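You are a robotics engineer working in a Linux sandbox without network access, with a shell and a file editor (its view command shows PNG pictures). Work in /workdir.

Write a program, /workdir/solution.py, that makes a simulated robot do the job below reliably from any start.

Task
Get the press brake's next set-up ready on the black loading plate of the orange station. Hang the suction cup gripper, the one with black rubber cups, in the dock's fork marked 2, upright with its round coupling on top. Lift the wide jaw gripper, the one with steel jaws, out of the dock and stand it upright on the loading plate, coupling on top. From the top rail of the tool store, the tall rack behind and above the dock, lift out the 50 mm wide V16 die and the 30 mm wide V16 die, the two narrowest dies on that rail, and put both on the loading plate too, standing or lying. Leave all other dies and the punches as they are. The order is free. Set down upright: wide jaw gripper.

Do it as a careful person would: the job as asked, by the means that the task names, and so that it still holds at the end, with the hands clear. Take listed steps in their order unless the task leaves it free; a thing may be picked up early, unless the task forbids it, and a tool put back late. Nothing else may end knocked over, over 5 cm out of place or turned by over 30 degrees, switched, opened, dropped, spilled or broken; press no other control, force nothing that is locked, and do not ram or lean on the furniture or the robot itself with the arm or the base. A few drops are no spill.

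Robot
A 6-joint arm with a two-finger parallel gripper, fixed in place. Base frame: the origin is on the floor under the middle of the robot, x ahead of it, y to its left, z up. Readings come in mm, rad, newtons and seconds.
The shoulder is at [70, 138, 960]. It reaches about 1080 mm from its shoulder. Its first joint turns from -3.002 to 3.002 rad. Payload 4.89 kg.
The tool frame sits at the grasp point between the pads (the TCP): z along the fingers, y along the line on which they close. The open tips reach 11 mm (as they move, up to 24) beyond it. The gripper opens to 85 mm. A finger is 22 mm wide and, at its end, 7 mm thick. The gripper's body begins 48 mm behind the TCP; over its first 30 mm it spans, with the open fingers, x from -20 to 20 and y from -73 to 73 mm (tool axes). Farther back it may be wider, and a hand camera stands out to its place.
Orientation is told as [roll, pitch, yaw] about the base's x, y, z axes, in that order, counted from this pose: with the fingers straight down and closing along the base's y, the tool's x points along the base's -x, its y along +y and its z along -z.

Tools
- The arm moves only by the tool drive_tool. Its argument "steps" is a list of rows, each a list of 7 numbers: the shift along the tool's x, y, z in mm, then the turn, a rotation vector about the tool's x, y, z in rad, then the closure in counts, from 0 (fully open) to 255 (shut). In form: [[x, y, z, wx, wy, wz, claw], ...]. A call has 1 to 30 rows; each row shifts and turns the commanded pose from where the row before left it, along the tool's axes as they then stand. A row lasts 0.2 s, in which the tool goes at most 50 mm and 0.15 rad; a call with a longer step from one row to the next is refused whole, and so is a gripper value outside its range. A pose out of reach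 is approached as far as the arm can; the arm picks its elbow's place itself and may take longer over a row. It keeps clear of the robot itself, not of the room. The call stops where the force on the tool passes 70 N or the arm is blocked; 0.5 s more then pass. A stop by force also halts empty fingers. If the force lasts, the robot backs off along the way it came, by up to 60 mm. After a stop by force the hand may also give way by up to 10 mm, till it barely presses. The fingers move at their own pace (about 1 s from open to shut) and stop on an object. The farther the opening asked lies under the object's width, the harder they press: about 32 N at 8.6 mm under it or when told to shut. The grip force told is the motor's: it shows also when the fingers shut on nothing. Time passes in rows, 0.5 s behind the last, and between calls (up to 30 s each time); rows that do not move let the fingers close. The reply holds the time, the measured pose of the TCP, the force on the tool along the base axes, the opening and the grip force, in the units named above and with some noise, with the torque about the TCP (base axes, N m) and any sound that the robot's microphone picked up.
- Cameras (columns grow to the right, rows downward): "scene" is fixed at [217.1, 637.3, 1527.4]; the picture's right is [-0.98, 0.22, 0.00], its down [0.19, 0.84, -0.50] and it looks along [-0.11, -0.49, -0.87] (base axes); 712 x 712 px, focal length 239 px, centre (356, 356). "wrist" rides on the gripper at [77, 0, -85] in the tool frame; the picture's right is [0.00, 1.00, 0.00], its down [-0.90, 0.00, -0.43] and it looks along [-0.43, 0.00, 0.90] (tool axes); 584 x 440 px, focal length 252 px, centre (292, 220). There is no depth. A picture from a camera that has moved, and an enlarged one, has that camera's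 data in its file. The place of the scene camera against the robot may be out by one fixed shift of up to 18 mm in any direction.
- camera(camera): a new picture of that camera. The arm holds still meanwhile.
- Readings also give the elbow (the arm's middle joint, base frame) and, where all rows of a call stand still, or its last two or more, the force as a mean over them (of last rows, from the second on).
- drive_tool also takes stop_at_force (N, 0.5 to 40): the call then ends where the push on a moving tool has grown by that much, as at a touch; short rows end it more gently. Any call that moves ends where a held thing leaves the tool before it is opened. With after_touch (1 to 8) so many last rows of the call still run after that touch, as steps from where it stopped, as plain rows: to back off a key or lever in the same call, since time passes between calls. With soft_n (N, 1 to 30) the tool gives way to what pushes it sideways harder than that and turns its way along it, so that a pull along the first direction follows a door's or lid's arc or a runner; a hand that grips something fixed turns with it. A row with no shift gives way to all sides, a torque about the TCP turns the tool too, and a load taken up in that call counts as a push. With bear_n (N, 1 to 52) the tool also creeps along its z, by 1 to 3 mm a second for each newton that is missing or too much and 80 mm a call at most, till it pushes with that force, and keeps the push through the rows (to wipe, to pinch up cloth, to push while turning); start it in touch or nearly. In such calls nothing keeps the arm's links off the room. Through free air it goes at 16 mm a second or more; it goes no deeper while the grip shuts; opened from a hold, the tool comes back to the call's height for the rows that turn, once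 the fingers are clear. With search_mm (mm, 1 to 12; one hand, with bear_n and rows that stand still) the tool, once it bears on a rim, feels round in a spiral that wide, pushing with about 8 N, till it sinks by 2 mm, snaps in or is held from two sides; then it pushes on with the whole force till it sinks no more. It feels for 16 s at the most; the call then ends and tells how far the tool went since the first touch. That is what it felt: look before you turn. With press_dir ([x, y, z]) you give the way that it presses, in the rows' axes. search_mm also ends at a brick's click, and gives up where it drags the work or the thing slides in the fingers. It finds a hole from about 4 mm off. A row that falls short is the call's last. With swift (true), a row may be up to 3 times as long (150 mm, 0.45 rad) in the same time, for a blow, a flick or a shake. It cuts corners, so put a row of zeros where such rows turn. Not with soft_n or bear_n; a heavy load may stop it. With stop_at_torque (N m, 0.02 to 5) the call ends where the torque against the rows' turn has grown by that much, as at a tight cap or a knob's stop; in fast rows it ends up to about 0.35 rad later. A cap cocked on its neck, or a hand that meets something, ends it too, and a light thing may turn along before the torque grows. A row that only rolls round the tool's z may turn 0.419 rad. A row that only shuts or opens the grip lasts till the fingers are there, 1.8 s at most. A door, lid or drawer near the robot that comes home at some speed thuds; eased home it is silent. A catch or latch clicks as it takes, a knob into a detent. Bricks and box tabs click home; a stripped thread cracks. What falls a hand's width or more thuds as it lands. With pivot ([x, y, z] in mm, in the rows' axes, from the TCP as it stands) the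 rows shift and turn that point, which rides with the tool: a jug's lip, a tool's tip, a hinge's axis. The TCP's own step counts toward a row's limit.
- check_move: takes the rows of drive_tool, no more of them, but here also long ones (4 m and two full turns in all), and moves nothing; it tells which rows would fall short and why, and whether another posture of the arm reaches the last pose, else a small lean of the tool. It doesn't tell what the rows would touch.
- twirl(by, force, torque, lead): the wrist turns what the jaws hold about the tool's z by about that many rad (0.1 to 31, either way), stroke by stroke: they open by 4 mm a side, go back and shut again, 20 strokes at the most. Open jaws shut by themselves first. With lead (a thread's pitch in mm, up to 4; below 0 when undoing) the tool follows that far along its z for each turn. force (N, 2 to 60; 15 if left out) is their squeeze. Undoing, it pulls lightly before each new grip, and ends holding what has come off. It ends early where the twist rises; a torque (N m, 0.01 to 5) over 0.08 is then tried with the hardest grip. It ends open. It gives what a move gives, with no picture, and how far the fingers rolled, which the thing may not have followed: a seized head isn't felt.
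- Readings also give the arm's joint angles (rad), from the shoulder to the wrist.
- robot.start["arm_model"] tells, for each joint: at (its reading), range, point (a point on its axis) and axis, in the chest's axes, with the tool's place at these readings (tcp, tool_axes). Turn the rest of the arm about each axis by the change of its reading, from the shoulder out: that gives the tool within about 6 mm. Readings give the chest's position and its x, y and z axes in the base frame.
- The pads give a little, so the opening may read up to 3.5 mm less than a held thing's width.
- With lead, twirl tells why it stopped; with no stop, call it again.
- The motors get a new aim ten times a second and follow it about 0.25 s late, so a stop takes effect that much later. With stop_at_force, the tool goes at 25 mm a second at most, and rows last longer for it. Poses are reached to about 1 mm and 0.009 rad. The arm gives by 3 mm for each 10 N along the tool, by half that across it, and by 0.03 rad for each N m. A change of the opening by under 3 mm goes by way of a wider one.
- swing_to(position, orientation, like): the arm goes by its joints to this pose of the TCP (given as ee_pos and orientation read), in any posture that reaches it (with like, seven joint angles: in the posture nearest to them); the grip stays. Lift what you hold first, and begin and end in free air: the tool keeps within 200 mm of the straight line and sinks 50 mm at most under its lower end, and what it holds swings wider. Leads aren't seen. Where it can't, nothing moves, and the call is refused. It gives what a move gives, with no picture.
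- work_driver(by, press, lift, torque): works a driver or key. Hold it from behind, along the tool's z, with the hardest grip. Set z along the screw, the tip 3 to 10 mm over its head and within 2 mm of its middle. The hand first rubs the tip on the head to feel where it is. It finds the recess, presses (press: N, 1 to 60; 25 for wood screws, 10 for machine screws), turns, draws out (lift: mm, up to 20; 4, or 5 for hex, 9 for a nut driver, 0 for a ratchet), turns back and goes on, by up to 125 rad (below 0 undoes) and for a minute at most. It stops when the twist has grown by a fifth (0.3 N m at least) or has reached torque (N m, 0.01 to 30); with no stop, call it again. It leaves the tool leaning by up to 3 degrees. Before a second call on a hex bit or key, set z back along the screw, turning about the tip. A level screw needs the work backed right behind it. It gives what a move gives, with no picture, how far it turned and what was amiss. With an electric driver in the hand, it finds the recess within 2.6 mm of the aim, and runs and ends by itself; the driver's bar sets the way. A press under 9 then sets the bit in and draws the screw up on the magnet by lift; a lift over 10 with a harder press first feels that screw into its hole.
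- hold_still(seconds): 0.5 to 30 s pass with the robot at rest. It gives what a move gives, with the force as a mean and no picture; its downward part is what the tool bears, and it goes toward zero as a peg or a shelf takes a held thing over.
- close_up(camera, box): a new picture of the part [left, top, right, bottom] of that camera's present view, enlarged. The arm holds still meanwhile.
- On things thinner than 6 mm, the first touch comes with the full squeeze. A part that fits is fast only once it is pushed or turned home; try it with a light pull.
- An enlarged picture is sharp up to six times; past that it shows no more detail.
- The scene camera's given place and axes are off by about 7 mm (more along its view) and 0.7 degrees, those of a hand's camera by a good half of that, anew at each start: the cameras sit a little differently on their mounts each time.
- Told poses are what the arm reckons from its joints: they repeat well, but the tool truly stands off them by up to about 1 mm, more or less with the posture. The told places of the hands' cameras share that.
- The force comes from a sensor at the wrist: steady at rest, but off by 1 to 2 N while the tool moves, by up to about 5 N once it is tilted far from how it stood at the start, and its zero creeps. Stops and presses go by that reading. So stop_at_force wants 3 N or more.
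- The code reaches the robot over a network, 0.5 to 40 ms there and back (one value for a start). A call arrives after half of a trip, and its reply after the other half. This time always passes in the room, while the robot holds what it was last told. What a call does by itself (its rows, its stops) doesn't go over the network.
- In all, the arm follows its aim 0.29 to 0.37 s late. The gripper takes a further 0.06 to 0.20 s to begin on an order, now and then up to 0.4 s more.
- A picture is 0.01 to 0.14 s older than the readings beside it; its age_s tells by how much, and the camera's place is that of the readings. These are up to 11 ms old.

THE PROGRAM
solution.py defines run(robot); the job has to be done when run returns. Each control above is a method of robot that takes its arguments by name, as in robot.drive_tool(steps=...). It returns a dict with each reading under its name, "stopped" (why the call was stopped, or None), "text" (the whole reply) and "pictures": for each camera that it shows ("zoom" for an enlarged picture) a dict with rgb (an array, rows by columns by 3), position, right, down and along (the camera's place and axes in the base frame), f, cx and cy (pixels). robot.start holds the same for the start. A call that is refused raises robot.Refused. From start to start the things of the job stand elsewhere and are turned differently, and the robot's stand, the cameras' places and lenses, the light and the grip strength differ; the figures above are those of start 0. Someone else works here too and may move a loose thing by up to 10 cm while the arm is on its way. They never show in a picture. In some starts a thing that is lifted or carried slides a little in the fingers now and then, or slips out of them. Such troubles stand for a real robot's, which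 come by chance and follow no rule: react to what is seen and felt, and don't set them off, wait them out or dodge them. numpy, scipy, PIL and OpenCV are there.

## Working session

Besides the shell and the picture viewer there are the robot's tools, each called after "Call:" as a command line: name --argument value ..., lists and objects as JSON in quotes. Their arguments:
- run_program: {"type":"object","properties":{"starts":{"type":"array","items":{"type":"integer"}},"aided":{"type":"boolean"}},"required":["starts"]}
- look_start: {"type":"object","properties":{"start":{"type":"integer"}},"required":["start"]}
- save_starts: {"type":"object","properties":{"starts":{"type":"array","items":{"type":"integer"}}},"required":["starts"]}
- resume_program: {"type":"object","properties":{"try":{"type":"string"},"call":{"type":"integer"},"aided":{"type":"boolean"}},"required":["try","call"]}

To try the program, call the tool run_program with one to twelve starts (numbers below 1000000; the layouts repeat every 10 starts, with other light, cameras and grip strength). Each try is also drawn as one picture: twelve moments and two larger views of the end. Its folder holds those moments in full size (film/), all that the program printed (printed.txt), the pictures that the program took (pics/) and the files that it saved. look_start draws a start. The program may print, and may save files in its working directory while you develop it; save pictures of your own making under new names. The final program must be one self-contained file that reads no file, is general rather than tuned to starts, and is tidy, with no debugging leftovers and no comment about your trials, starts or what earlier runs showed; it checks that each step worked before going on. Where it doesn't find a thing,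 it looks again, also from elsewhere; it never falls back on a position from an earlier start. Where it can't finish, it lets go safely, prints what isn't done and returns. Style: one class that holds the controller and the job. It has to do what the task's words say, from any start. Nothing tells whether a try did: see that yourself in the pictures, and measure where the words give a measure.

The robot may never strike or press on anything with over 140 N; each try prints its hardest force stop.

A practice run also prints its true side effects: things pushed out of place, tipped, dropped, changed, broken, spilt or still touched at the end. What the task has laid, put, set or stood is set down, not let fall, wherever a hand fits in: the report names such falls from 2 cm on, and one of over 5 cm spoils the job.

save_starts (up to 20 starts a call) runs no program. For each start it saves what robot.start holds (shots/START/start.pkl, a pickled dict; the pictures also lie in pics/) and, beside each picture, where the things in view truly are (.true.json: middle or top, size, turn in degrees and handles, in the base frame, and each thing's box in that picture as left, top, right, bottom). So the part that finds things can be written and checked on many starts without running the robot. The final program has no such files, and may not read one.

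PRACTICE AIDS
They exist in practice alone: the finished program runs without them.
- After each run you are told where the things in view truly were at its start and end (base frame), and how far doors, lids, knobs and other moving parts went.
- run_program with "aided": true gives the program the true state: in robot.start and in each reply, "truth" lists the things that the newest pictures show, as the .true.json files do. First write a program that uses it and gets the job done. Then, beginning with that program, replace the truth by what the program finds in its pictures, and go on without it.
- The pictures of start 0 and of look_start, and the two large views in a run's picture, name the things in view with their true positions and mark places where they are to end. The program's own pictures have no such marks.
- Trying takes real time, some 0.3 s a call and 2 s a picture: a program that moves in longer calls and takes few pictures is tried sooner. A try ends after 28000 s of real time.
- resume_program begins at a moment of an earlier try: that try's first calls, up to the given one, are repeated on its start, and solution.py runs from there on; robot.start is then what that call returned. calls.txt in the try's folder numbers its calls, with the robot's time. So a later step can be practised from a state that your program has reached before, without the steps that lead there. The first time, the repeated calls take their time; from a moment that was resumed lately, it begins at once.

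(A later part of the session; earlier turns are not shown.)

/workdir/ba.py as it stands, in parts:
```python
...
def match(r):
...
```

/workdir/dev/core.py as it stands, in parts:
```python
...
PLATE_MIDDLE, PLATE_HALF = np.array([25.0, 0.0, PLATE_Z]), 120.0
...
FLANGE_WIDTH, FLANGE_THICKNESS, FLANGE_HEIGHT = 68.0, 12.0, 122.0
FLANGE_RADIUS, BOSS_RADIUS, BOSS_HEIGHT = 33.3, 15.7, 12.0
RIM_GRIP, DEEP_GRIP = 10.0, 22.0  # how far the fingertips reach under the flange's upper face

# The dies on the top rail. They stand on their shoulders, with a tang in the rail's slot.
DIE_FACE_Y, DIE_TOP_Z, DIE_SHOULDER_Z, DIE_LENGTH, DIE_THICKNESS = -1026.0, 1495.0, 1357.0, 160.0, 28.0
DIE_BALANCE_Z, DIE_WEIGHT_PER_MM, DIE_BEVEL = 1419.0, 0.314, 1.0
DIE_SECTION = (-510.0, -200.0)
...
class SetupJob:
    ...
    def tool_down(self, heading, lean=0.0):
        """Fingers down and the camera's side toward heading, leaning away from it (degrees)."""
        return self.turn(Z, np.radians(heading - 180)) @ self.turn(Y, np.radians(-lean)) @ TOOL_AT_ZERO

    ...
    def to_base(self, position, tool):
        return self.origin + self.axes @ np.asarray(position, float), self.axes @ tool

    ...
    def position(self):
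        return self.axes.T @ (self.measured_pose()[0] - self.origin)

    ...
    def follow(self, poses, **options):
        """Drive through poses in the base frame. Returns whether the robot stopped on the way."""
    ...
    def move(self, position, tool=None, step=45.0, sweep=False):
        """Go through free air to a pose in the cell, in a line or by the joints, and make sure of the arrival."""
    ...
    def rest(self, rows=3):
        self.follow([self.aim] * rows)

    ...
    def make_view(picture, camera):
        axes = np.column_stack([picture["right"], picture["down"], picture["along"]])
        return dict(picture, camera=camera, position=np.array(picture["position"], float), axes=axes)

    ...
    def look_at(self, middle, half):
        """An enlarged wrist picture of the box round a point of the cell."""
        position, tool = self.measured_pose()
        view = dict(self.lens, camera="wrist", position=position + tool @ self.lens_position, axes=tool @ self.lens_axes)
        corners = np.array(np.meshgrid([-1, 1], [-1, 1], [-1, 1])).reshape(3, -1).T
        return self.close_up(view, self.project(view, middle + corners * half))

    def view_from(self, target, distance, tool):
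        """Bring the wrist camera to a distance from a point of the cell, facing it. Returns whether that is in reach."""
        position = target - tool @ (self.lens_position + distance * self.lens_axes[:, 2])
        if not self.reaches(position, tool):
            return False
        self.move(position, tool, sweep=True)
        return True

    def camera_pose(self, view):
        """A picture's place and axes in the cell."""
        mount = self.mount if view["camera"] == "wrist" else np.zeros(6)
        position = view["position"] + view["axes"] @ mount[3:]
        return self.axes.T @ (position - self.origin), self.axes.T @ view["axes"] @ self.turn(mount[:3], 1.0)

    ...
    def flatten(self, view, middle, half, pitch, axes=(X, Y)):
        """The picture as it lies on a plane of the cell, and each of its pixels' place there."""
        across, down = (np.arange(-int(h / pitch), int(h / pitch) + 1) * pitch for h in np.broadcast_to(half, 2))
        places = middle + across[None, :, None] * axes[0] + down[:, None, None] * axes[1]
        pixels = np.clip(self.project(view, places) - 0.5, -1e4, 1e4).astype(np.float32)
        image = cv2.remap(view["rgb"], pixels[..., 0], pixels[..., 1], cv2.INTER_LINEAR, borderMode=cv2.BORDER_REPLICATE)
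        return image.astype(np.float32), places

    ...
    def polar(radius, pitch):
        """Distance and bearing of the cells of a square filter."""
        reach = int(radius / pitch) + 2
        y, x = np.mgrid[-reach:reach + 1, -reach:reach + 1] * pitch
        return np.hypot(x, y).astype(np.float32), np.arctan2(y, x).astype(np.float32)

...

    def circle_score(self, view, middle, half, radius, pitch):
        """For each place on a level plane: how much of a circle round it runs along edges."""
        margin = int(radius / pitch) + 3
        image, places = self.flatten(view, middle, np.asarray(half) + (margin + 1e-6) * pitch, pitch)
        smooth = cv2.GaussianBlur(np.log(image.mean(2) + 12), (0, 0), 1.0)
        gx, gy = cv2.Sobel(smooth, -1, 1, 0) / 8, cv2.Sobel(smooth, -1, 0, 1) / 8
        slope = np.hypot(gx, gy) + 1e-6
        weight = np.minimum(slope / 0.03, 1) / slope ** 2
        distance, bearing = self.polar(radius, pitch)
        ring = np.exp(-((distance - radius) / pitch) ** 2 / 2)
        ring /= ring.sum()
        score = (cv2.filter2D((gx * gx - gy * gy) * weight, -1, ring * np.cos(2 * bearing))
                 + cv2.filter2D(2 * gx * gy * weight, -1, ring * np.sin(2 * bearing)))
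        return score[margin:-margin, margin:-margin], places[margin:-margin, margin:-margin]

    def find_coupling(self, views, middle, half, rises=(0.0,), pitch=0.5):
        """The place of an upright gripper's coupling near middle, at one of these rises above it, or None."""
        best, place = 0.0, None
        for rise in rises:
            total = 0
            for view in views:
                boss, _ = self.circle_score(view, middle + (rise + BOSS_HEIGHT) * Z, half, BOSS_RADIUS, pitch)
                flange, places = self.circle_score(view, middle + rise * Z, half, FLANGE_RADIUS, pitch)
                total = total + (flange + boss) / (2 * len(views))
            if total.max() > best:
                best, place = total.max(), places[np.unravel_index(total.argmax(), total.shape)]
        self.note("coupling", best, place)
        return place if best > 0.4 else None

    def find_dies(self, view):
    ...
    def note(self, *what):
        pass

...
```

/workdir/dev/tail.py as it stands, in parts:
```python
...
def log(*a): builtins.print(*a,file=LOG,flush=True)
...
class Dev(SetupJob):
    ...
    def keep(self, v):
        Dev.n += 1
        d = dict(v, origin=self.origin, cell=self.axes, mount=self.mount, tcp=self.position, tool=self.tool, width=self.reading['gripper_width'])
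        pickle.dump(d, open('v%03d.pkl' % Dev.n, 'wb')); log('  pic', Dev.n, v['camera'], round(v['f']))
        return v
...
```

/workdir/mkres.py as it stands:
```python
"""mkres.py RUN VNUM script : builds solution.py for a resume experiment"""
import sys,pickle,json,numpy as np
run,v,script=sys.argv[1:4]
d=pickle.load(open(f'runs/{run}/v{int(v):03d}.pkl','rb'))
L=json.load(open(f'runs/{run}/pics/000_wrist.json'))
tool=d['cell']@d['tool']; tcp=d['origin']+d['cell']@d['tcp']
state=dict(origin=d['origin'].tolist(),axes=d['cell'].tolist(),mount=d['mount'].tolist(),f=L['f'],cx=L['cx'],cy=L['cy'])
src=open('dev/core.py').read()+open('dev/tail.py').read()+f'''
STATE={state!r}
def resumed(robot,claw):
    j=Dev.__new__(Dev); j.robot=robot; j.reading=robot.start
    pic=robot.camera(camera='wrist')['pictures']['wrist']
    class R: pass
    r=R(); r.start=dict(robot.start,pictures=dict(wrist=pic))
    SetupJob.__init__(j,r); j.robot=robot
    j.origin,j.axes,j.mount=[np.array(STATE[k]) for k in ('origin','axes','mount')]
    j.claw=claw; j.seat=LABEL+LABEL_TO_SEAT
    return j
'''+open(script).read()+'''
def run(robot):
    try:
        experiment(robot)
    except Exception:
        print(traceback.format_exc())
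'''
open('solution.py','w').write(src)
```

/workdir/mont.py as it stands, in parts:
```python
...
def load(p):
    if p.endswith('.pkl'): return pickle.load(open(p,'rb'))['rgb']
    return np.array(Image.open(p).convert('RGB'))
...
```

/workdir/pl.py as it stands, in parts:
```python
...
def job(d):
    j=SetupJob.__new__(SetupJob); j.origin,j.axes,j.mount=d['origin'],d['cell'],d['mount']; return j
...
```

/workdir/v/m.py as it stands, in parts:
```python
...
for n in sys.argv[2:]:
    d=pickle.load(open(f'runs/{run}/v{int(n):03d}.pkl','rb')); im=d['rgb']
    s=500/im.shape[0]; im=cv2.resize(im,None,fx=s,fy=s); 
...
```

View /workdir/v/a.png

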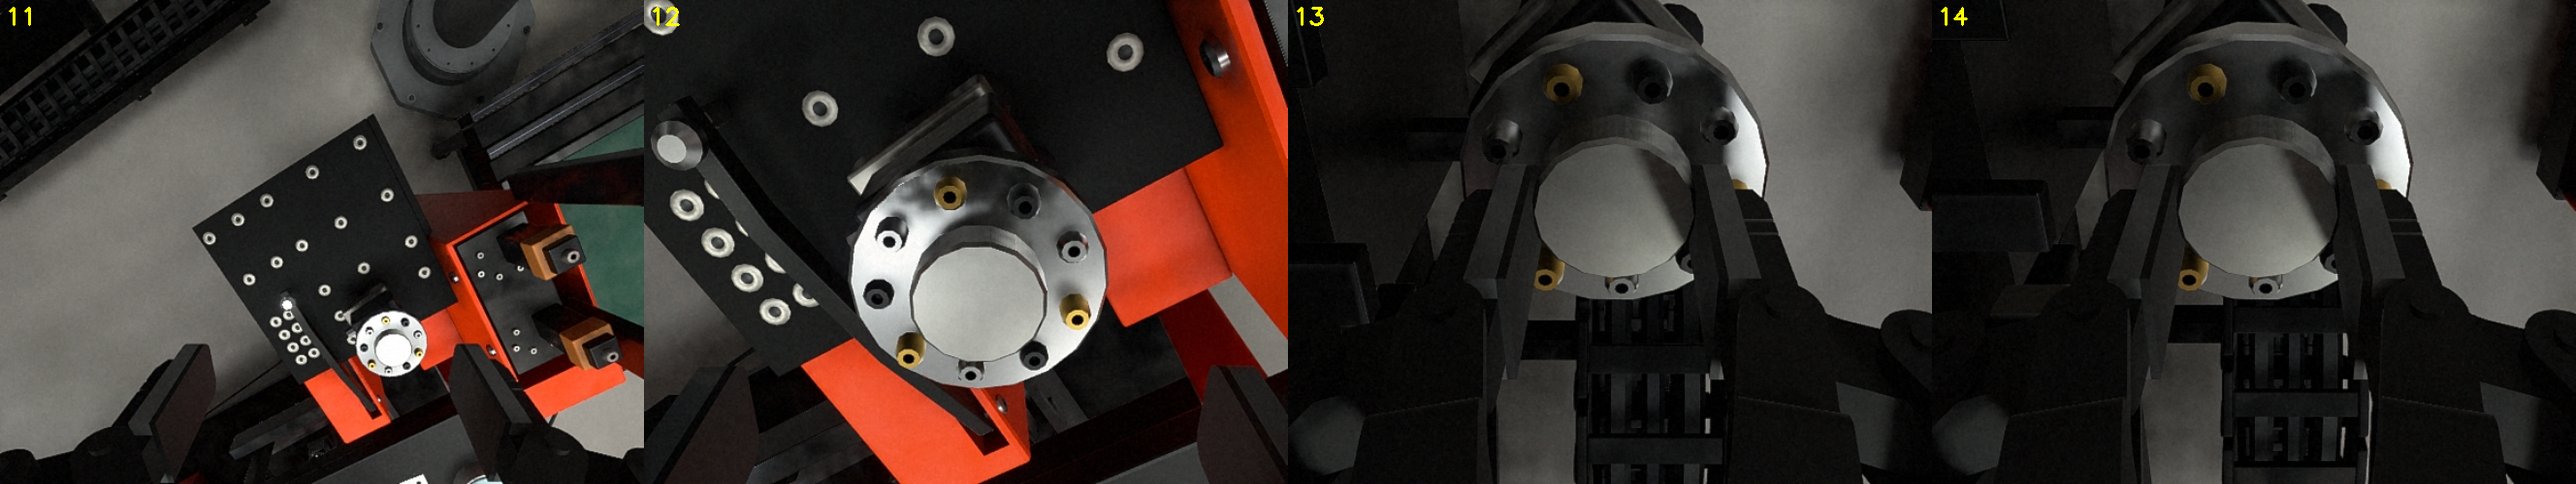

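```bash
cd /workdir; cut -c1-200 runs/046_start68/log.txt | sed -n 28,75p; cat > dev/x1.py <<'E'
def show(j):
    r=j.robot.camera(camera='wrist'); j.keep(j.make_view(r['pictures']['wrist'],'wrist'))
    for t in r.get('truth',[]):
        if 'suction' in t['name']: print(j.reading['clock'], j.position.round(), (j.axes.T@(np.array(t['centre'])-j.origin)).round(), t.get('tilt'), t.get('yaw'), j.reading.get('heard'))
def experiment(robot):
    j=resumed(robot,0)
    show(j)
    place=np.array([47.4,57.6,922])
    for h in (170,150,130,110,90,65):
        j.move(place+h*Z, j.tool_down(240,0), sweep=True); show(j)
    j.rest(); show(j)
E
python mkres.py 046_start66 11 dev/x1.py
```

```text
  45.0 move/view_from                             [-274.7 -692.   982.3] e [-0.1 -0.2  0.8] F [-1.1  0.3 -0.3] T [-0.01 -0.13  0.  ] w 85.2 0.0  
  pic 10 wrist 1075
    coupling 0.18 [-296.04 -712.86  790.  ]
  47.0 move/rise                                  [-274.6 -692.  1050.4] e [ 0.1 -0.1  0.4] F [-1.   0.1 -0.3] T [-0.   -0.13 -0.02] w 85.2 0.0  
  52.7 move/view_from                             [  15.8  -16.4 1114.9] e [ 1.  -0.1 -0.2] F [ 0.2 -0.2  0.1] T [ 0.06  0.04 -0.02] w 85.2 0.0  
  pic 11 wrist 297
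    coupling 0.8 [ -9.4  12.8 922. ]
  55.0 move/lift_from_plate                       [ -8.7  13.1 987. ] e [ 0.7  0.3 -0. ] F [ 0.4 -0.2 -0.1] T [0.06 0.07 0.01] w 85.2 0.0  
  56.3 rest/set_opening/grip_coupling             [ -8.6  13.  987.1] e [0.8 0.2 0.1] F [0.4 0.1 0. ] T [ 0.03  0.08 -0.01] w 85.2 0.0  
  58.0 move/grip_coupling                         [ -8.6  12.9 982.3] e [0.8 0.1 0.3] F [0.4 0.4 0.3] T [-0.04  0.08 -0.01] w 85.2 0.1  
  pic 12 wrist 562
    coupling 0.87 [ -8.9  12.3 922. ]
  59.7 move/grip_coupling                         [ -7.7  11.8 957.6] e [ 1.2 -0.5  0.6] F [0.2 0.4 0.1] T [-0.04  0.05  0.02] w 85.2 0.1  
  62.2 feel/grip_coupling/lift_from_plate         [ -7.9  11.7 916.9] e [ 1.  -0.6  0.6] F [ 0.3 -0.  -0.1] T [ 0.01  0.06 -0.01] w 85.2 0.0  
  64.1 rest/set_opening/grip                      [ -8.5  12.  916.6] e [ 0.4 -0.3  0.3] F [-2.6  0.1  0.4] T [0.01 0.01 0.  ] w 66.8 27.5  
  66.0 feel/lift_from_plate/hang_suction_gripper  [ -7.3  11.8 941.6] e [ 1.2 -0.2  0. ] F [-0.3 -0.3 -8.9] T [ 0.07 -0.04 -0.01] w 66.8 27.6  
  68.7 move/put_in_fork                           [   8.3 -130.9  941.4] e [ 1.3 -0.9 -0.2] F [ 0.2  0.8 -8.6] T [-0.11  0.03  0.  ] w 66.8 27.3  
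  76.8 move/put_in_fork                           [-306.3 -597.3  941.8] e [-0.3  0.   0.2] F [ 0.8 -0.1 -8.5] T [0.01 0.13 0.  ] w 66.8 27.8  
  79.5 move/put_in_fork                           [-306.3 -597.   809.9] e [-0.3  0.3 -0.1] F [ 0.4  0.1 -8.4] T [0.02 0.06 0.  ] w 66.8 27.9  
  pic 13 wrist 500
    coupling 0.66 [-304.29 -598.04  814.88]
    held offset [ 2. -1.  5.]
  81.5 move/put_in_fork                           [-308.7 -611.1  791.1] e [-0.6  0.2  0.1] F [ 0.1  0.1 -7.8] T [0.01 0.01 0.  ] w 66.8 27.2  
  85.0 feel/put_in_fork/hang_suction_gripper      [-308.7 -676.9  791.3] e [-0.6  0.4  0.3] F [ 0.1  0.4 -8.2] T [-0.06  0.01  0.  ] w 66.8 27.5  
  85.9 feel/set_down/put_in_fork                  [-308.7 -676.9  789.2] e [-0.6  0.4  0.2] F [ 0.3  0.1 -7.9] T [-0.01  0.06  0.01] w 66.8 27.3  
  88.2 feel/set_down/put_in_fork                  [-308.4 -676.8  785.2] e [0. 0. 0.] F [ 0.1 -0.1 -8.3] T [ 0.02  0.01 -0.01] w 66.8 27.6 stopped in row 9: the force on the tool changed by as much as
  89.5 feel/set_down/put_in_fork                  [-308.3 -677.   785.3] e [0. 0. 0.] F [ 0.1  0.2 -8.3] T [-0.01  0.01 -0.01] w 66.8 27.3 stopped in row 4: the force on the tool changed by as much as
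    set down [-0.26  0.35  0.28]
  91.0 rest/set_opening/put_in_fork               [-308.2 -677.2  785.4] e [ 0.1 -0.2  0.1] F [0.1 0.1 0. ] T [-0.01  0.02 -0.02] w 76.0 0.1  
  92.9 move/rise                                  [-308.7 -677.1  849.5] e [-0.4  0.1 -0.5] F [-0.1 -0.3  0. ] T [ 0.06 -0.04 -0.01] w 76.0 0.1  
  94.5 move/shift_in_fork                         [-306.  -678.3  889.9] e [ 0.   0.1 -0.1] F [ 0.3  0.4 -0.6] T [-0.04  0.02 -0.01] w 76.0 0.0  
  95.8 rest/set_opening/grip_coupling             [-306.  -678.3  889.9] e [ 0.   0.1 -0.1] F [ 0.3  0.3 -0.6] T [-0.02  0.02  0.  ] w 76.0 0.1  
  97.5 move/grip_coupling                         [-306.7 -677.9  849.4] e [-0.6  0.4 -0.6] F [ 0.1 -0.  -0.2] T [0.   0.03 0.01] w 76.0 0.2  
  pic 14 wrist 780
    coupling 0.83 [-307.54 -677.86  790.  ]
  99.2 move/grip_coupling                         [-307.7 -677.7  825.1] e [-0.2  0.1  0.1] F [0.5 0.2 0.3] T [-0.01  0.08  0.01] w 76.0 0.1  
 101.1 feel/grip_coupling/shift_in_fork           [-307.5 -677.7  795.6] e [ 0.1  0.1 -0.7] F [0.3 0.1 0.2] T [-0.01  0.04 -0.01] w 76.0 0.1  
 102.8 rest/set_opening/grip                      [-307.5 -677.4  795.6] e [ 0.1  0.4 -0.7] F [0.3 0.1 1. ] T [0.13 0.11 0.02] w 66.8 27.4  
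 104.1 feel/shift_in_fork/hang_suction_gripper    [-307.9 -677.9  798.1] e [-0.3 -0.  -3.2] F [ 0.1  0.2 -8.4] T [-0.04  0.01  0.  ] w 66.8 27.6  
 106.4 feel/shift_in_fork/hang_suction_gripper    [-306.7 -691.5  801. ] e [-0.7  0.8 -0.3] F [ 0.4  0.6 -8.5] T [-0.06  0.05 -0.02] w 66.8 27.7  
 107.3 feel/set_down/shift_in_fork                [-306.6 -691.6  800. ] e [-0.6  0.8 -0.3] F [ 0.3  0.4 -8.9] T [-0.06  0.04 -0.03] w 66.8 27.3  
 109.4 feel/set_down/shift_in_fork                [-306.2 -691.7  796.1] e [0. 0. 0.] F [ 0.   0.7 -8.3] T [-0.09 -0.01  0.01] w 66.8 27.2 stopped in row 8: the force on the tool changed by as much as
 110.6 feel/set_down/shift_in_fork                [-306.1 -691.7  796.2] e [0. 0. 0.] F [ 0.3  0.4 -8.2] T [-0.08  0.04  0.  ] w 66.8 27.2 stopped in row 3: the force on the tool changed by as much as
    set down [-0.04  0.63 -0.11]
 112.0 rest/set_opening/shift_in_fork             [-306.2 -691.8  796.2] e [-0.1 -0.1  0. ] F [0.3 0.3 0.4] T [-0.04  0.04 -0.02] w 76.5 0.1  
 113.9 move/rise                                  [-306.  -691.7  849.2] e [ 0.1  0.1 -0.8] F [ 0.3  0.4 -0.4] T [-0.04  0.04  0.  ] w 76.8 0.1  
 116.4 move/rise                                  [-306.2 -691.4 1049.8] e [-0.2  0.2 -0.2] F [-0.1  0.4 -0.2] T [-0.04 -0.01 -0.02] w 76.8 0.0  
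 118.5 move/view_from                             [-324.5 -685.5  982.3] e [-0.7 -0.3 -0.8] F [-0.5  0.4  0.2] T [-0.04 -0.06  0.  ] w 76.5 0.1  
```

Call:
resume_program --try "046_start66" --call 39 --aided true

```text
start 66: the program ran to its end; ended at 64 s after 16 calls; force stops 0; side effects: gripper tipped; picture: runs/047_start66/film.png
truly, at the start (base frame, mm): suction cup gripper middle [303.0, 754.0, 867.0], turned -20.0 degrees; second gripper fork top [584.0, -27.0, 668.0], turned -135.0 degrees; wide jaw gripper middle [691.0, 80.0, 735.0], turned -135.0 degrees; black loading plate top [311.0, 679.0, 800.0], turned -135.0 degrees; vee-sixteen die middle [795.0, -308.0, 1415.0], turned -135.0 degrees
truly, at the end (base frame, mm): suction cup gripper middle [297.0, 680.0, 834.0], turned 17.0 degrees; black loading plate top [311.0, 679.0, 800.0], turned -135.0 degrees; vee-sixteen die middle [795.0, -308.0, 1415.0], turned -135.0 degrees; vee-sixteen die middle [753.0, -351.0, 1415.0], turned -135.0 degrees; thickness feeler arm middle [301.0, 819.0, 808.0], turned to -0.0 degrees (shut 0.0, open 40.0); thin steel cover plate middle [117.0, 1085.0, 761.0], turned -139.0 degrees; degreaser pad middle [-2.0, 1002.0, 776.0], turned -135.0 degrees
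truly, parts that move: thickness feeler arm turns from 0 (shut) to 40 (open) degrees: -0 at the start, -0 to -0 on the way, -0 at the end; tool lift slides from 0 (shut) to 420 (open) mm: -0 at the start, -0 to -0 on the way, -0 at the end
51.8 [  15.  -16. 1115.] [ 48.  57. 867.] 0 -20.0 None
53.8 [  47.   57. 1093.] [ 48.  57. 867.] 0 -20.0 None
55.5 [  48.   57. 1072.] [ 48.  57. 867.] 0 -20.0 None
57.3 [  48.   57. 1053.] [ 48.  57. 867.] 0 -20.0 None
59.0 [  48.   57. 1032.] [ 48.  57. 867.] 0 -20.0 None
60.7 [  48.   57. 1012.] [ 48.  57. 867.] 0 -20.0 None
62.5 [ 48.  57. 987.] [ -9.  11. 834.] 90 -29.0 None
63.8 [ 48.  57. 987.] [ -9.   9. 834.] 90 17.0 None
```

```bash
cd /workdir; grep -n "Trouble\|coupling 0.[0-4]" runs/046_start68/log.txt | tail -12; cat > dev/x1.py <<'E'
def show(j):
    r=j.robot.camera(camera='wrist'); j.keep(j.make_view(r['pictures']['wrist'],'wrist'))
    for t in r.get('truth',[]):
        if 'suction' in t['name']:
            c=(j.axes.T@(np.array(t['centre'])-j.origin)).round()
            print(j.reading['clock'], j.position.round(), c, t.get('tilt'), t.get('yaw'), j.reading['contact_force'])
            return c
def experiment(robot):
    j=resumed(robot,0)
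    place=np.array([47.4,57.6,922])
    j.move(place+90*Z, j.tool_down(240,0), sweep=True); c0=show(j)
    for h in range(87,60,-3):
        j.follow([j.to_base(place+h*Z,j.tool)]); c=show(j)
        if np.abs(c-c0).max()>2: break
    for k in range(5):
        j.rest(1); show(j)
E
python mkres.py 046_start66 11 dev/x1.py
```

```text
18:    coupling 0.19 [-314.54 -701.86  790.  ]
22:    coupling 0.28 [-317.54 -680.36  790.  ]
25:    coupling 0.19 [-316.54 -704.36  790.  ]
30:    coupling 0.18 [-296.04 -712.86  790.  ]
175:    coupling 0.3 [-39. -76. 922.]
178:    coupling 0.41 [ -95.8 -123.2  922. ]
181:    coupling 0.32 [-39.  -76.8 922. ]
184:    coupling 0.38 [ -95.  -123.2  922. ]
187:    coupling 0.28 [-41.4 131.2 922. ]
192:    coupling 0.31 [-42.2 -76.8 922. ]
195:    coupling 0.37 [ -95.8 -124.   922. ]
198:    coupling 0.28 [-40.6 132.  922. ]
```

Call:
resume_program --try "046_start66" --call 39 --aided true

```text
start 66: the program ran to its end; ended at 60 s after 15 calls; force stops 0; side effects: gripper tipped; picture: runs/048_start66/film.png
truly, at the start (base frame, mm): suction cup gripper middle [303.0, 754.0, 867.0], turned -20.0 degrees; second gripper fork top [584.0, -27.0, 668.0], turned -135.0 degrees; wide jaw gripper middle [691.0, 80.0, 735.0], turned -135.0 degrees; black loading plate top [311.0, 679.0, 800.0], turned -135.0 degrees; vee-sixteen die middle [795.0, -308.0, 1415.0], turned -135.0 degrees
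truly, at the end (base frame, mm): suction cup gripper middle [297.0, 680.0, 834.0], turned 17.0 degrees; black loading plate top [311.0, 679.0, 800.0], turned -135.0 degrees; vee-sixteen die middle [795.0, -308.0, 1415.0], turned -135.0 degrees; vee-sixteen die middle [753.0, -351.0, 1415.0], turned -135.0 degrees; thickness feeler arm middle [301.0, 819.0, 808.0], turned to -0.0 degrees (shut 0.0, open 40.0)
truly, parts that move: thickness feeler arm turns from 0 (shut) to 40 (open) degrees: -0 at the start, -0 to -0 on the way, -0 at the end
54.2 [  48.   57. 1012.] [ 48.  57. 867.] 0 -20.0 [-0.4, -0.1, 0.1]
55.1 [  48.   58. 1009.] [ -8.  37. 871.] 9 -21.0 [-0.5, 0.1, 0.6]
56.0 [  48.   58. 1010.] [ -9.  10. 834.] 90 -25.0 [0.0, 0.5, 0.4]
57.0 [  48.   58. 1010.] [ -9.   9. 834.] 90 17.0 [0.0, 0.2, 0.2]
57.9 [  48.   58. 1010.] [ -9.   9. 834.] 90 17.0 [-0.3, -0.1, 0.2]
58.8 [  48.   58. 1010.] [ -9.   9. 834.] 90 17.0 [-0.3, 0.4, 0.4]
59.7 [  48.   58. 1010.] [ -9.   9. 834.] 90 17.0 [-0.1, -0.2, 0.2]
```

```bash
cd /workdir; cat > t.py <<'E'
import glob,re,collections,numpy as np
S=collections.defaultdict(list)
for f in sorted(glob.glob('runs/0[34]*_start*/log.txt')):
    last=''
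    for l in open(f):
        m=re.match(r'\s+[\d.]+ (\S+)',l)
        if m and '[' in l and ' e ' in l: last=m.group(1)
        m=re.match(r'\s+coupling ([\d.]+) \[(.*)\]',l)
        if m:
            p=np.array(m.group(2).split(),float); s=float(m.group(1))
            ctx=('plate' if p[1]>-400 else 'dock')+' '+last.split('/')[-1]
            S[ctx].append(s)
for k,v in S.items():
    h=collections.Counter(int(x*20)/20 for x in v); print(k,len(v),sorted(h.items()))
E
python t.py; cat pl.py; sed -n 296,322p dev/core.py
```

```text
dock view_from 190 [(0.15, 73), (0.2, 30), (0.25, 21), (0.3, 4), (0.85, 39), (0.9, 23)]
plate view_from 178 [(0.25, 28), (0.3, 36), (0.35, 17), (0.4, 3), (0.55, 4), (0.6, 4), (0.65, 7), (0.7, 5), (0.75, 10), (0.8, 14), (0.85, 36), (0.9, 14)]
plate grip_coupling 46 [(0.1, 3), (0.15, 3), (0.75, 1), (0.8, 16), (0.85, 22), (0.9, 1)]
dock hang_suction_gripper 8 [(0.65, 3), (0.7, 5)]
dock grip_coupling 89 [(0.8, 50), (0.85, 39)]
dock rise 8 [(0.8, 1), (0.85, 7)]
plate fetch_wide_jaw_gripper 14 [(0.65, 1), (0.7, 5), (0.75, 3), (0.8, 5)]
dock put_in_fork 28 [(0.3, 1), (0.6, 2), (0.65, 8), (0.7, 15), (0.75, 2)]
plate stand_wide_jaw_gripper 24 [(0.6, 2), (0.65, 2), (0.7, 13), (0.75, 6), (0.8, 1)]
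dock held_coupling 1 [(0.35, 1)]
import sys,glob,pickle,numpy as np,cv2
sys.path.insert(0,'dev')
from core import *
def job(d):
    j=SetupJob.__new__(SetupJob); j.origin,j.axes,j.mount=d['origin'],d['cell'],d['mount']; return j
if __name__=='__main__':
    ims=[]
    for s in (40,41,42,44,46,47,49):
        fs=sorted(glob.glob(f'runs/031_start{s}/v*.pkl'))
        for f in (fs[-7],fs[-1]):
            d=pickle.load(open(f,'rb')); j=job(d)
            im,_=j.flatten(d,np.array([25,0,828.]),135,1.0); im=im[::-1].astype(np.uint8).copy()
            cv2.putText(im,f[13:]+' %d'%d['tcp'][2],(2,12),0,0.4,(255,255,0)); ims.append(im)
    ims.append(ims[0]*0)
    cv2.imwrite('v/a.png',np.vstack([np.hstack(ims[k:k+5]) for k in (0,5,10)])[...,::-1])
    def flatten(self, view, middle, half, pitch, axes=(X, Y)):
        """The picture as it lies on a plane of the cell, and each of its pixels' place there."""
        across, down = (np.arange(-int(h / pitch), int(h / pitch) + 1) * pitch for h in np.broadcast_to(half, 2))
        places = middle + across[None, :, None] * axes[0] + down[:, None, None] * axes[1]
        pixels = np.clip(self.project(view, places) - 0.5, -1e4, 1e4).astype(np.float32)
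        image = cv2.remap(view["rgb"], pixels[..., 0], pixels[..., 1], cv2.INTER_LINEAR, borderMode=cv2.BORDER_REPLICATE)
        return image.astype(np.float32), places

    @staticmethod
    def polar(radius, pitch):
        """Distance and bearing of the cells of a square filter."""
        reach = int(radius / pitch) + 2
        y, x = np.mgrid[-reach:reach + 1, -reach:reach + 1] * pitch
        return np.hypot(x, y).astype(np.float32), np.arctan2(y, x).astype(np.float32)

    # ---------------------------------------------------------------- finding things

    def find_screws(self, view, middle, half, pitch, contrast):
        """The places of white rings on a dark ground at the plate's level."""
        image, places = self.flatten(view, np.array([*middle[:2], SCREWS[0, 2]]), half, pitch)
        white, bright = image.min(2), image.max(2)
        radius, bearing = self.polar(10.5, pitch)
        ring, ground = [], []
        for angle in np.arange(6) * np.pi / 3:
            sector = np.cos(bearing - angle) > 0.86
            for results, source, inner, outer in ((ring, white, 3.2, 6.2), (ground, bright, 8.3, 10.5)):
                weights = (sector & (radius >= inner) & (radius <= outer)).astype(np.float32)
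```

```bash
cd /workdir; cat > t.py <<'E'
from pl import *
for n in (13,14):
    d=pickle.load(open(f'runs/046_start69/v{n:03d}.pkl','rb')); j=job(d); j.note=lambda *a: print(a, np.round(a[2]-d['tcp'],1))
    j.find_coupling([d],d['tcp'],12,np.arange(-32.,14.))
E
python t.py; cat > dev/x1.py <<'E'
def experiment(robot):
    j=resumed(robot,0)
    t=np.array([-9,9,834.])
    for heading,lean in ((240,-10),(150,0),(330,-10),(240,25),(150,30),(60,10),(300,30),(200,-40)):
        if j.view_from(t,260,j.tool_down(heading,lean)):
            j.look_at(t,(85,85,30)); print(heading,lean)
E
grep -n " 61\.[0-9] s" runs/046_start66/calls.txt; python mkres.py 046_start66 11 dev/x1.py
```

```text
('coupling', np.float32(0.64075184), array([-310.60428223, -597.0791514 ,  786.0988596 ])) [ -4.5   0.5 -24. ]
('coupling', np.float32(0.63497734), array([-310.81588011, -596.72527806,  816.0988596 ])) [ -4.5   0.5 -24. ]
47:47 61.2 s drive_tool
48:48 61.2 s close_up
49:49 61.3 s check_move
```

Call:
resume_program --try "046_start66" --call 48

```text
start 66: the program ran to its end; ended at 81 s after 15 calls; force stops 1, the hardest at 111 N; side effects: gripper tipped; picture: runs/049_start66/film.png
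truly, at the start (base frame, mm): suction cup gripper middle [303.0, 754.0, 867.0], turned -20.0 degrees; second gripper fork top [584.0, -27.0, 668.0], turned -135.0 degrees; wide jaw gripper middle [691.0, 80.0, 735.0], turned -135.0 degrees; black loading plate top [311.0, 679.0, 800.0], turned -135.0 degrees; vee-sixteen die middle [795.0, -308.0, 1415.0], turned -135.0 degrees
truly, at the end (base frame, mm): suction cup gripper middle [297.0, 680.0, 834.0], turned 17.0 degrees; wide jaw gripper middle [691.0, 80.0, 735.0], turned -135.0 degrees; black loading plate top [311.0, 679.0, 800.0], turned -135.0 degrees; vee-sixteen die middle [795.0, -308.0, 1415.0], turned -135.0 degrees; vee-sixteen die middle [753.0, -351.0, 1415.0], turned -135.0 degrees; thickness feeler arm middle [301.0, 819.0, 808.0], turned to -0.0 degrees (shut 0.0, open 40.0)
truly, parts that move: thickness feeler arm turns from 0 (shut) to 40 (open) degrees: -0 at the start, -0 to -0 on the way, -0 at the end
240 -10
150 0
330 -10
240 25
Traceback (most recent call last):
  File "solution.py", line 1015, in run
    experiment(robot)
    ~~~~~~~~~~^^^^^^^
  File "solution.py", line 1010, in experiment
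    if j.view_from(t,260,j.tool_down(heading,lean)):
       ~~~~~~~~~~~^^^^^^^^^^^^^^^^^^^^^^^^^^^^^^^^^
  File "solution.py", line 275, in view_from
    self.move(position, tool, sweep=True)
    ~~~~~~~~~^^^^^^^^^^^^^^^^^^^^^^^^^^^^
  File "solution.py", line 192, in move
    raise RuntimeError(f"a move was stopped ({self.reading['stopped'] or 'out of reach'})")
RuntimeError: a move was stopped (stopped in row 13: the force on the tool passed its limit at 111 N (the readings are from after the stop); the commanded pose is now the measured one)
```

```bash
cd /workdir; cat > v/g.py <<'E'
import sys,pickle,cv2,numpy as np,glob
run=sys.argv[1]; cols=int(sys.argv[2]); ims=[]
fs=[f'runs/{run}/v{int(n):03d}.pkl' for n in sys.argv[3:]] or sorted(glob.glob(f'runs/{run}/v*.pkl'))
for f in fs:
    d=pickle.load(open(f,'rb')); im=d['rgb']
    s=min(400/im.shape[0],480/im.shape[1]); im=cv2.resize(im,None,fx=s,fy=s)
    im=(255*(im/255.)**0.65).astype(np.uint8)
    c=np.zeros((400,480,3),np.uint8); c[:im.shape[0],:im.shape[1]]=im[:400,:480]; cv2.putText(c,f[-7:-4],(5,25),0,0.8,(255,255,0),2); ims.append(c)
while len(ims)%cols: ims.append(ims[0]*0)
cv2.imwrite('v/a.png',np.vstack([np.hstack(ims[k:k+cols]) for k in range(0,len(ims),cols)])[:,:,::-1])
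E
python v/g.py 049_start66 4
```

```text
(no output)
```

View /workdir/v/a.png

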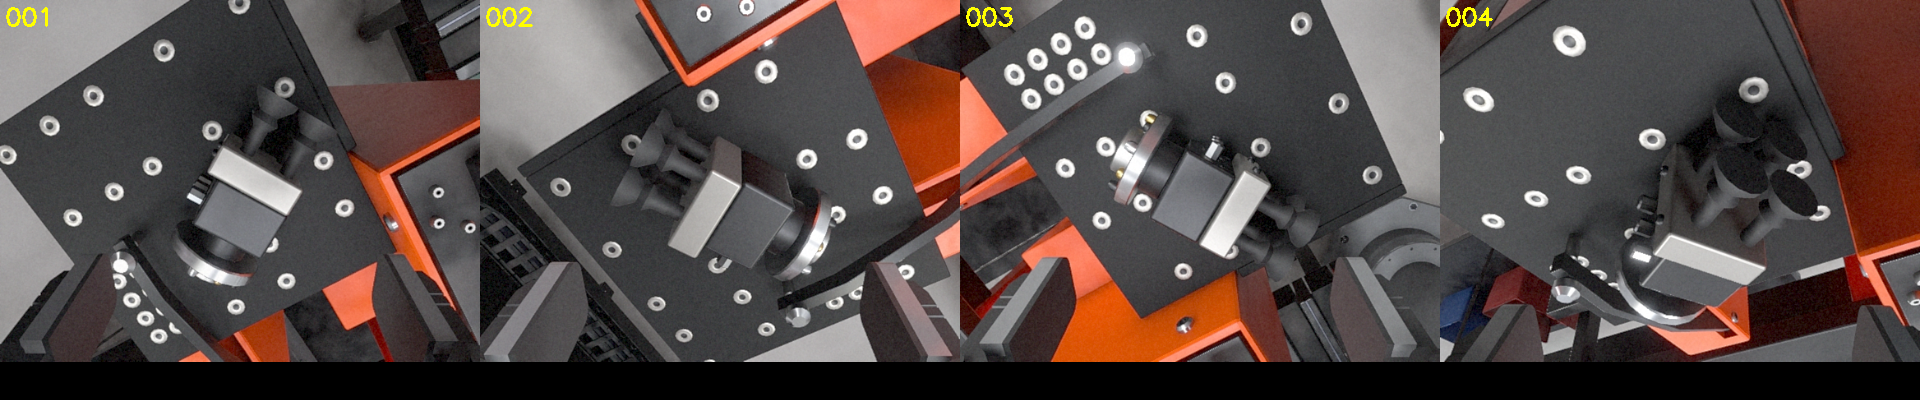

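```bash
cd /workdir; cat > t.py <<'E'
from pl import *
ims=[]
a=np.radians(62-0)
for z in (834,864):
  row=[]
  for n in (1,2,3):
    d=pickle.load(open(f'runs/049_start66/v{n:03d}.pkl','rb')); j=job(d)
    a=np.radians(31); u=np.array([np.cos(a),np.sin(a),0]); w=np.cross(Z,u)
    im,_=j.flatten(d,np.array([-9,9,z*1.]),(80,50),0.25,(u,w)); im=(255*(im/255)**0.6).astype(np.uint8).copy()
    for k in range(-80,81,10):
        cv2.line(im,(int((k+80)*4),0),(int((k+80)*4),8 if k else 400),(255,255,0),1)
    for k in range(-50,51,10):
        cv2.line(im,(0,int((k+50)*4)),(8 if k else 640,int((k+50)*4)),(255,255,0),1)
    row.append(im); print(j.camera_pose(d)[0])
  ims.append(np.hstack(row))
cv2.imwrite('v/a.png',np.vstack(ims)[...,::-1])
E
python t.py; tail -3 runs/049_start66/log.txt | cut -c1-200
```

```text
[ -47.18826624  -48.44339485 1089.10601228]
[-104.61986661   68.5660976  1073.88118682]
[  48.90819994  -27.23871907 1088.4172468 ]
[ -47.18826624  -48.44339485 1089.10601228]
[-104.61986661   68.5660976  1073.88118682]
[  48.90819994  -27.23871907 1088.4172468 ]
  78.1 move/view_from                             [-58.2 -74.5 955.9] e [-1.3 -0.   0.5] F [ 1.  -1.4  0.3] T [0.16 0.13 0.12] w 85.1 0.0  
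  pic 4 wrist 553
  81.1 move/view_from                             [-79.1   0.2 935.4] e [0. 0. 0.] F [ 1.3 -2.6 -0.1] T [0.23 0.16 0.11] w 85.1 0.0 stopped in row 13: the force on the tool passed its limit at 111 N (
```

View /workdir/v/a.png

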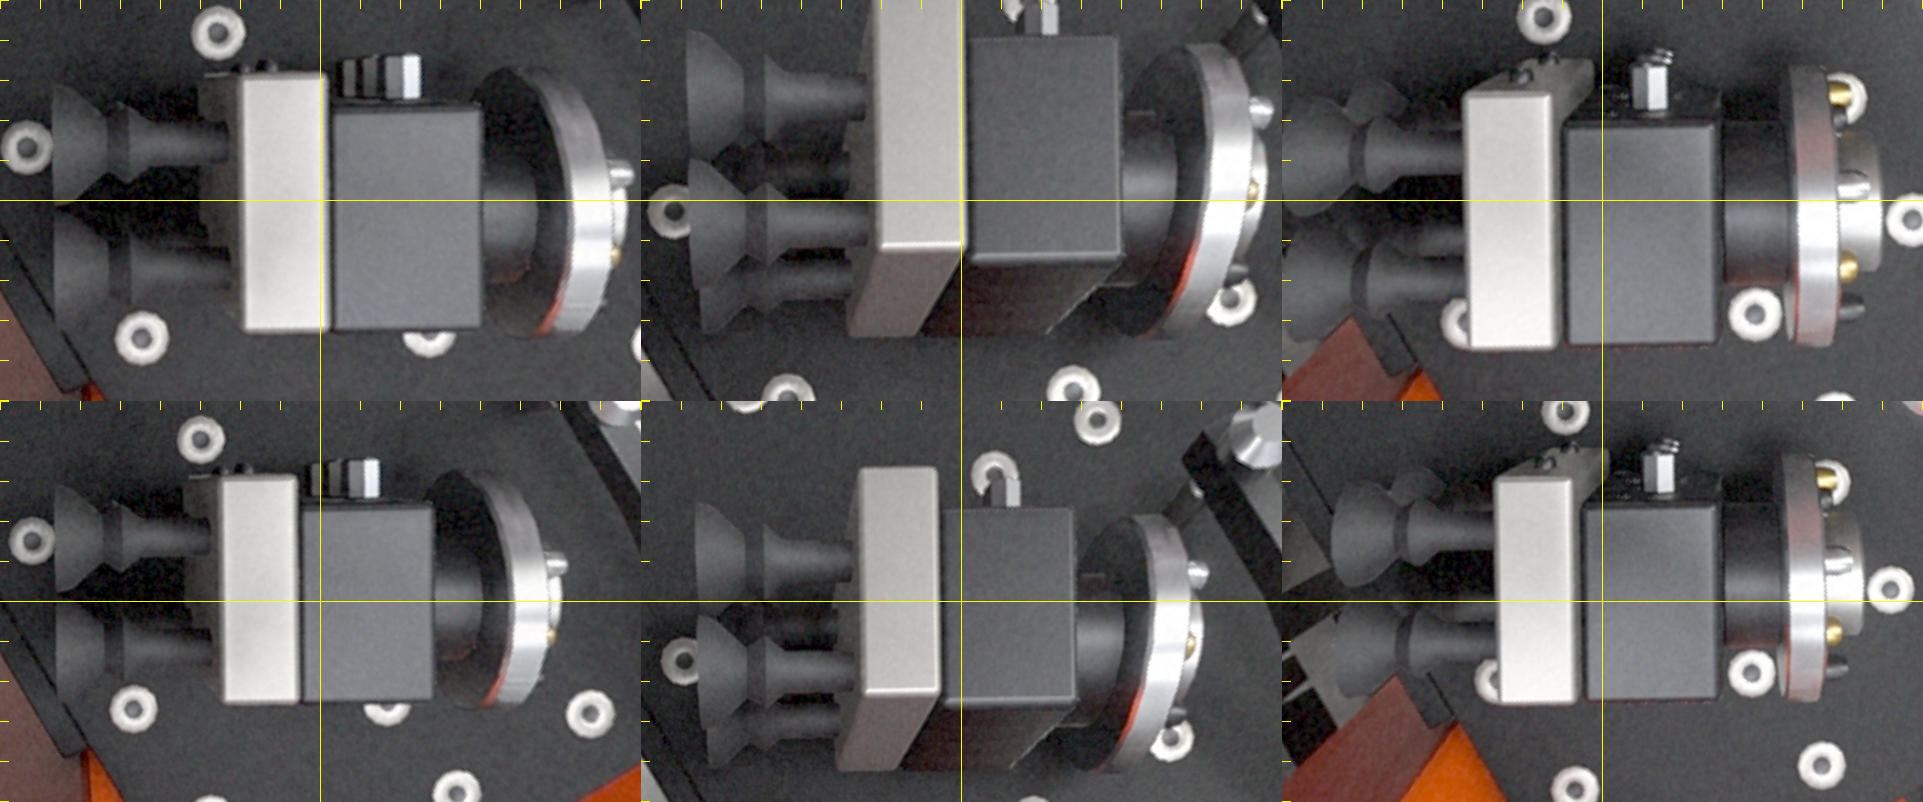

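```bash
cd /workdir; python - <<'E'
s=open('dev/core.py').read()
def rep(a,b,n=1):
    global s
    assert s.count(a)==n,(a,s.count(a))
    s=s.replace(a,b)
rep('''RIM_GRIP, DEEP_GRIP = 10.0, 22.0  # how far the fingertips reach under the flange's upper face
''','''RIM_GRIP, DEEP_GRIP = 10.0, 22.0  # how far the fingertips reach under the flange's upper face

# The suction cup gripper's bright square block: its side, its thickness and its distance from the flange.
BLOCK_SIDE, BLOCK_THICKNESS, BLOCK_TO_FLANGE = 57.0, 19.0, 65.0
''')
rep('''    def circle_score(self, view, middle, half, radius, pitch):
        """For each place on a level plane: how much of a circle round it runs along edges."""
        margin = int(radius / pitch) + 3
        image, places = self.flatten(view, middle, np.asarray(half) + (margin + 1e-6) * pitch, pitch)
        smooth = cv2.GaussianBlur(np.log(image.mean(2) + 12), (0, 0), 1.0)
        gx, gy = cv2.Sobel(smooth, -1, 1, 0) / 8, cv2.Sobel(smooth, -1, 0, 1) / 8
        slope = np.hypot(gx, gy) + 1e-6
''','''    def circle_score(self, view, middle, half, radius, pitch):
        """For each place on a level plane: how much of a circle round it runs along edges."""
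        margin = int(radius / pitch) + 3
        image, places = self.flatten(view, middle, np.asarray(half) + (margin + 1e-6) * pitch, pitch)
        gx, gy, slope = self.gradient(np.log(image.mean(2) + 12))
''')
rep('''    # ---------------------------------------------------------------- finding things
''','''    @staticmethod
    def gradient(image):
        """The slopes of a smoothed image along its rows and columns, and their size."""
        smooth = cv2.GaussianBlur(image.astype(np.float32), (0, 0), 1.0)
        gx, gy = cv2.Sobel(smooth, -1, 1, 0) / 8, cv2.Sobel(smooth, -1, 0, 1) / 8
        return gx, gy, np.hypot(gx, gy) + 1e-6

    # ---------------------------------------------------------------- finding things
''')
rep('''        return place if best > 0.4 else None
''','''        return place if best > 0.48 else None

    def find_fallen_gripper(self, view):
        """The middle of the flange of the suction cup gripper lying on the plate and its axis' heading (degrees), or None."""
        pitch, axis_height = 1.25, FLANGE_WIDTH / 2
        image, places = self.flatten(view, PLATE_MIDDLE + (axis_height + BLOCK_SIDE / 2) * Z, PLATE_HALF + 50, pitch)
        gx, gy, slope = self.gradient(np.log(image.min(2) + 25))
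        weight = 1 / np.maximum(slope, 0.08)
        distance, bearing = self.polar(BLOCK_TO_FLANGE + 22, pitch)
        best, found = 0.0, None
        for heading in range(0, 360, 2):
            along, across = distance * np.cos(bearing - np.radians(heading)), distance * np.abs(np.sin(bearing - np.radians(heading)))
            rim = (np.abs(along) < FLANGE_THICKNESS / 2 - 1) & (across < 20)
            block = (np.abs(along + BLOCK_TO_FLANGE) < BLOCK_THICKNESS / 2) & (across < BLOCK_SIDE / 2)
            kx, ky, outline = self.gradient(rim | block)
            score = (cv2.filter2D(gx * weight, -1, kx) + cv2.filter2D(gy * weight, -1, ky)) / outline.sum()
            if score.max() > best:
                best, found = score.max(), (places[np.unravel_index(score.argmax(), score.shape)] - BLOCK_SIDE / 2 * Z, heading)
        self.note("fallen", best, found)
        return found if best > 0.5 else None
''')
open('dev/core.py','w').write(s)
E
cat > t.py <<'E'
from pl import *
import time
for f in [f'runs/049_start66/v{n:03d}.pkl' for n in (1,2,3)]+[f'runs/046_start66/v{n:03d}.pkl' for n in (11,13,14,15)]+[f'runs/046_start68/v{n:03d}.pkl' for n in range(28,40)]:
    d=pickle.load(open(f,'rb')); j=job(d); j.note=lambda *a: print(f,d['tcp'].round(),a)
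    t=time.time(); j.find_fallen_gripper(d)
print(time.time()-t)
E
python t.py
```

```text
runs/049_start66/v001.pkl [-14.   1. 989.] ('fallen', np.float32(0.80751306), (array([ 36.25,  31.25, 834.  ]), 30))
runs/049_start66/v002.pkl [-41.  26. 985.] ('fallen', np.float32(0.7631609), (array([ 35.  ,  33.75, 834.  ]), 34))
runs/049_start66/v003.pkl [ -2.   5. 988.] ('fallen', np.float32(0.72149336), (array([ 35.  ,  31.25, 834.  ]), 30))
runs/046_start66/v011.pkl [  15.  -16. 1115.] ('fallen', np.float32(0.51257306), (array([ 57.5 , 118.75, 834.  ]), 94))
runs/046_start66/v013.pkl [  16.  -17. 1115.] ('fallen', np.float32(0.7901398), (array([ 35.  ,  31.25, 834.  ]), 30))
runs/046_start66/v014.pkl [  34.  -16. 1116.] ('fallen', np.float32(0.7446533), (array([ 33.75,  32.5 , 834.  ]), 30))
runs/046_start66/v015.pkl [  -8.  -13. 1113.] ('fallen', np.float32(0.7923117), (array([ 36.25,  31.25, 834.  ]), 30))
runs/046_start68/v028.pkl [  -9.  -12. 1111.] ('fallen', np.float32(0.4428591), (array([ 98.75,  57.5 , 834.  ]), 2))
runs/046_start68/v029.pkl [  15.  -16. 1114.] ('fallen', np.float32(0.45925152), (array([-27.5, -57.5, 834. ]), 0))
runs/046_start68/v030.pkl [  34.  -17. 1114.] ('fallen', np.float32(0.48293257), (array([-103.75,  -27.5 ,  834.  ]), 356))
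runs/046_start68/v031.pkl [  -9.  -11. 1112.] ('fallen', np.float32(0.4474588), (array([100. ,  57.5, 834. ]), 2))
runs/046_start68/v032.pkl [-172. -686.  983.] ('fallen', np.float32(0.43126702), (array([172.5,  62.5, 834. ]), 200))
runs/046_start68/v033.pkl [-155. -692.  850.] ('fallen', 0.0, None)
runs/046_start68/v034.pkl [-155. -678.  850.] ('fallen', 0.0, None)
runs/046_start68/v035.pkl [  7.  80. 972.] ('fallen', np.float32(0.50369006), (array([ 37.5, 165. , 834. ]), 4))
runs/046_start68/v036.pkl [  14.  -17. 1115.] ('fallen', np.float32(0.56385684), (array([ -3.75, 145.  , 834.  ]), 112))
runs/046_start68/v037.pkl [-325. -685.  983.] ('fallen', np.float32(0.34629944), (array([-126.25, -125.  ,  834.  ]), 160))
runs/046_start68/v038.pkl [  24.  -68. 1012.] ('fallen', np.float32(0.6509004), (array([-91.25, -91.25, 834.  ]), 184))
runs/046_start68/v039.pkl [  15.  -16. 1115.] ('fallen', np.float32(0.5831439), (array([ -3.75, 145.  , 834.  ]), 110))
1.4798953533172607
```

```bash
cd /workdir; cat > t.py <<'E'
from pl import *
rows=[]
ds=[pickle.load(open(f'runs/046_start66/v{n:03d}.pkl','rb')) for n in (1,13,14)]
for z in (860,900,940,980):
  ims=[]
  for d,c in zip(ds,range(3)):
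    j=job(d); im,_=j.flatten(d,np.array([-100,80,z*1.]),(200,220),1.0); ims.append((255*(im.mean(2)/255)**0.6)[::-1])
  im=np.dstack(ims).astype(np.uint8).copy()
  for x in range(-300,101,50): cv2.line(im,(x+300,0),(x+300,10),(255,255,0)); cv2.putText(im,str(x),(x+302,22),0,0.35,(255,255,0))
  for y in range(-100,301,50): cv2.line(im,(0,300-y),(10,300-y),(255,255,0)); cv2.putText(im,str(y),(12,303-y),0,0.35,(255,255,0))
  cv2.putText(im,str(z),(300,420),0,0.8,(255,255,0),2)
  rows.append(im)
cv2.imwrite('v/a.png',np.hstack(rows)[...,::-1])
E
python t.py
```

```text
(no output)
```

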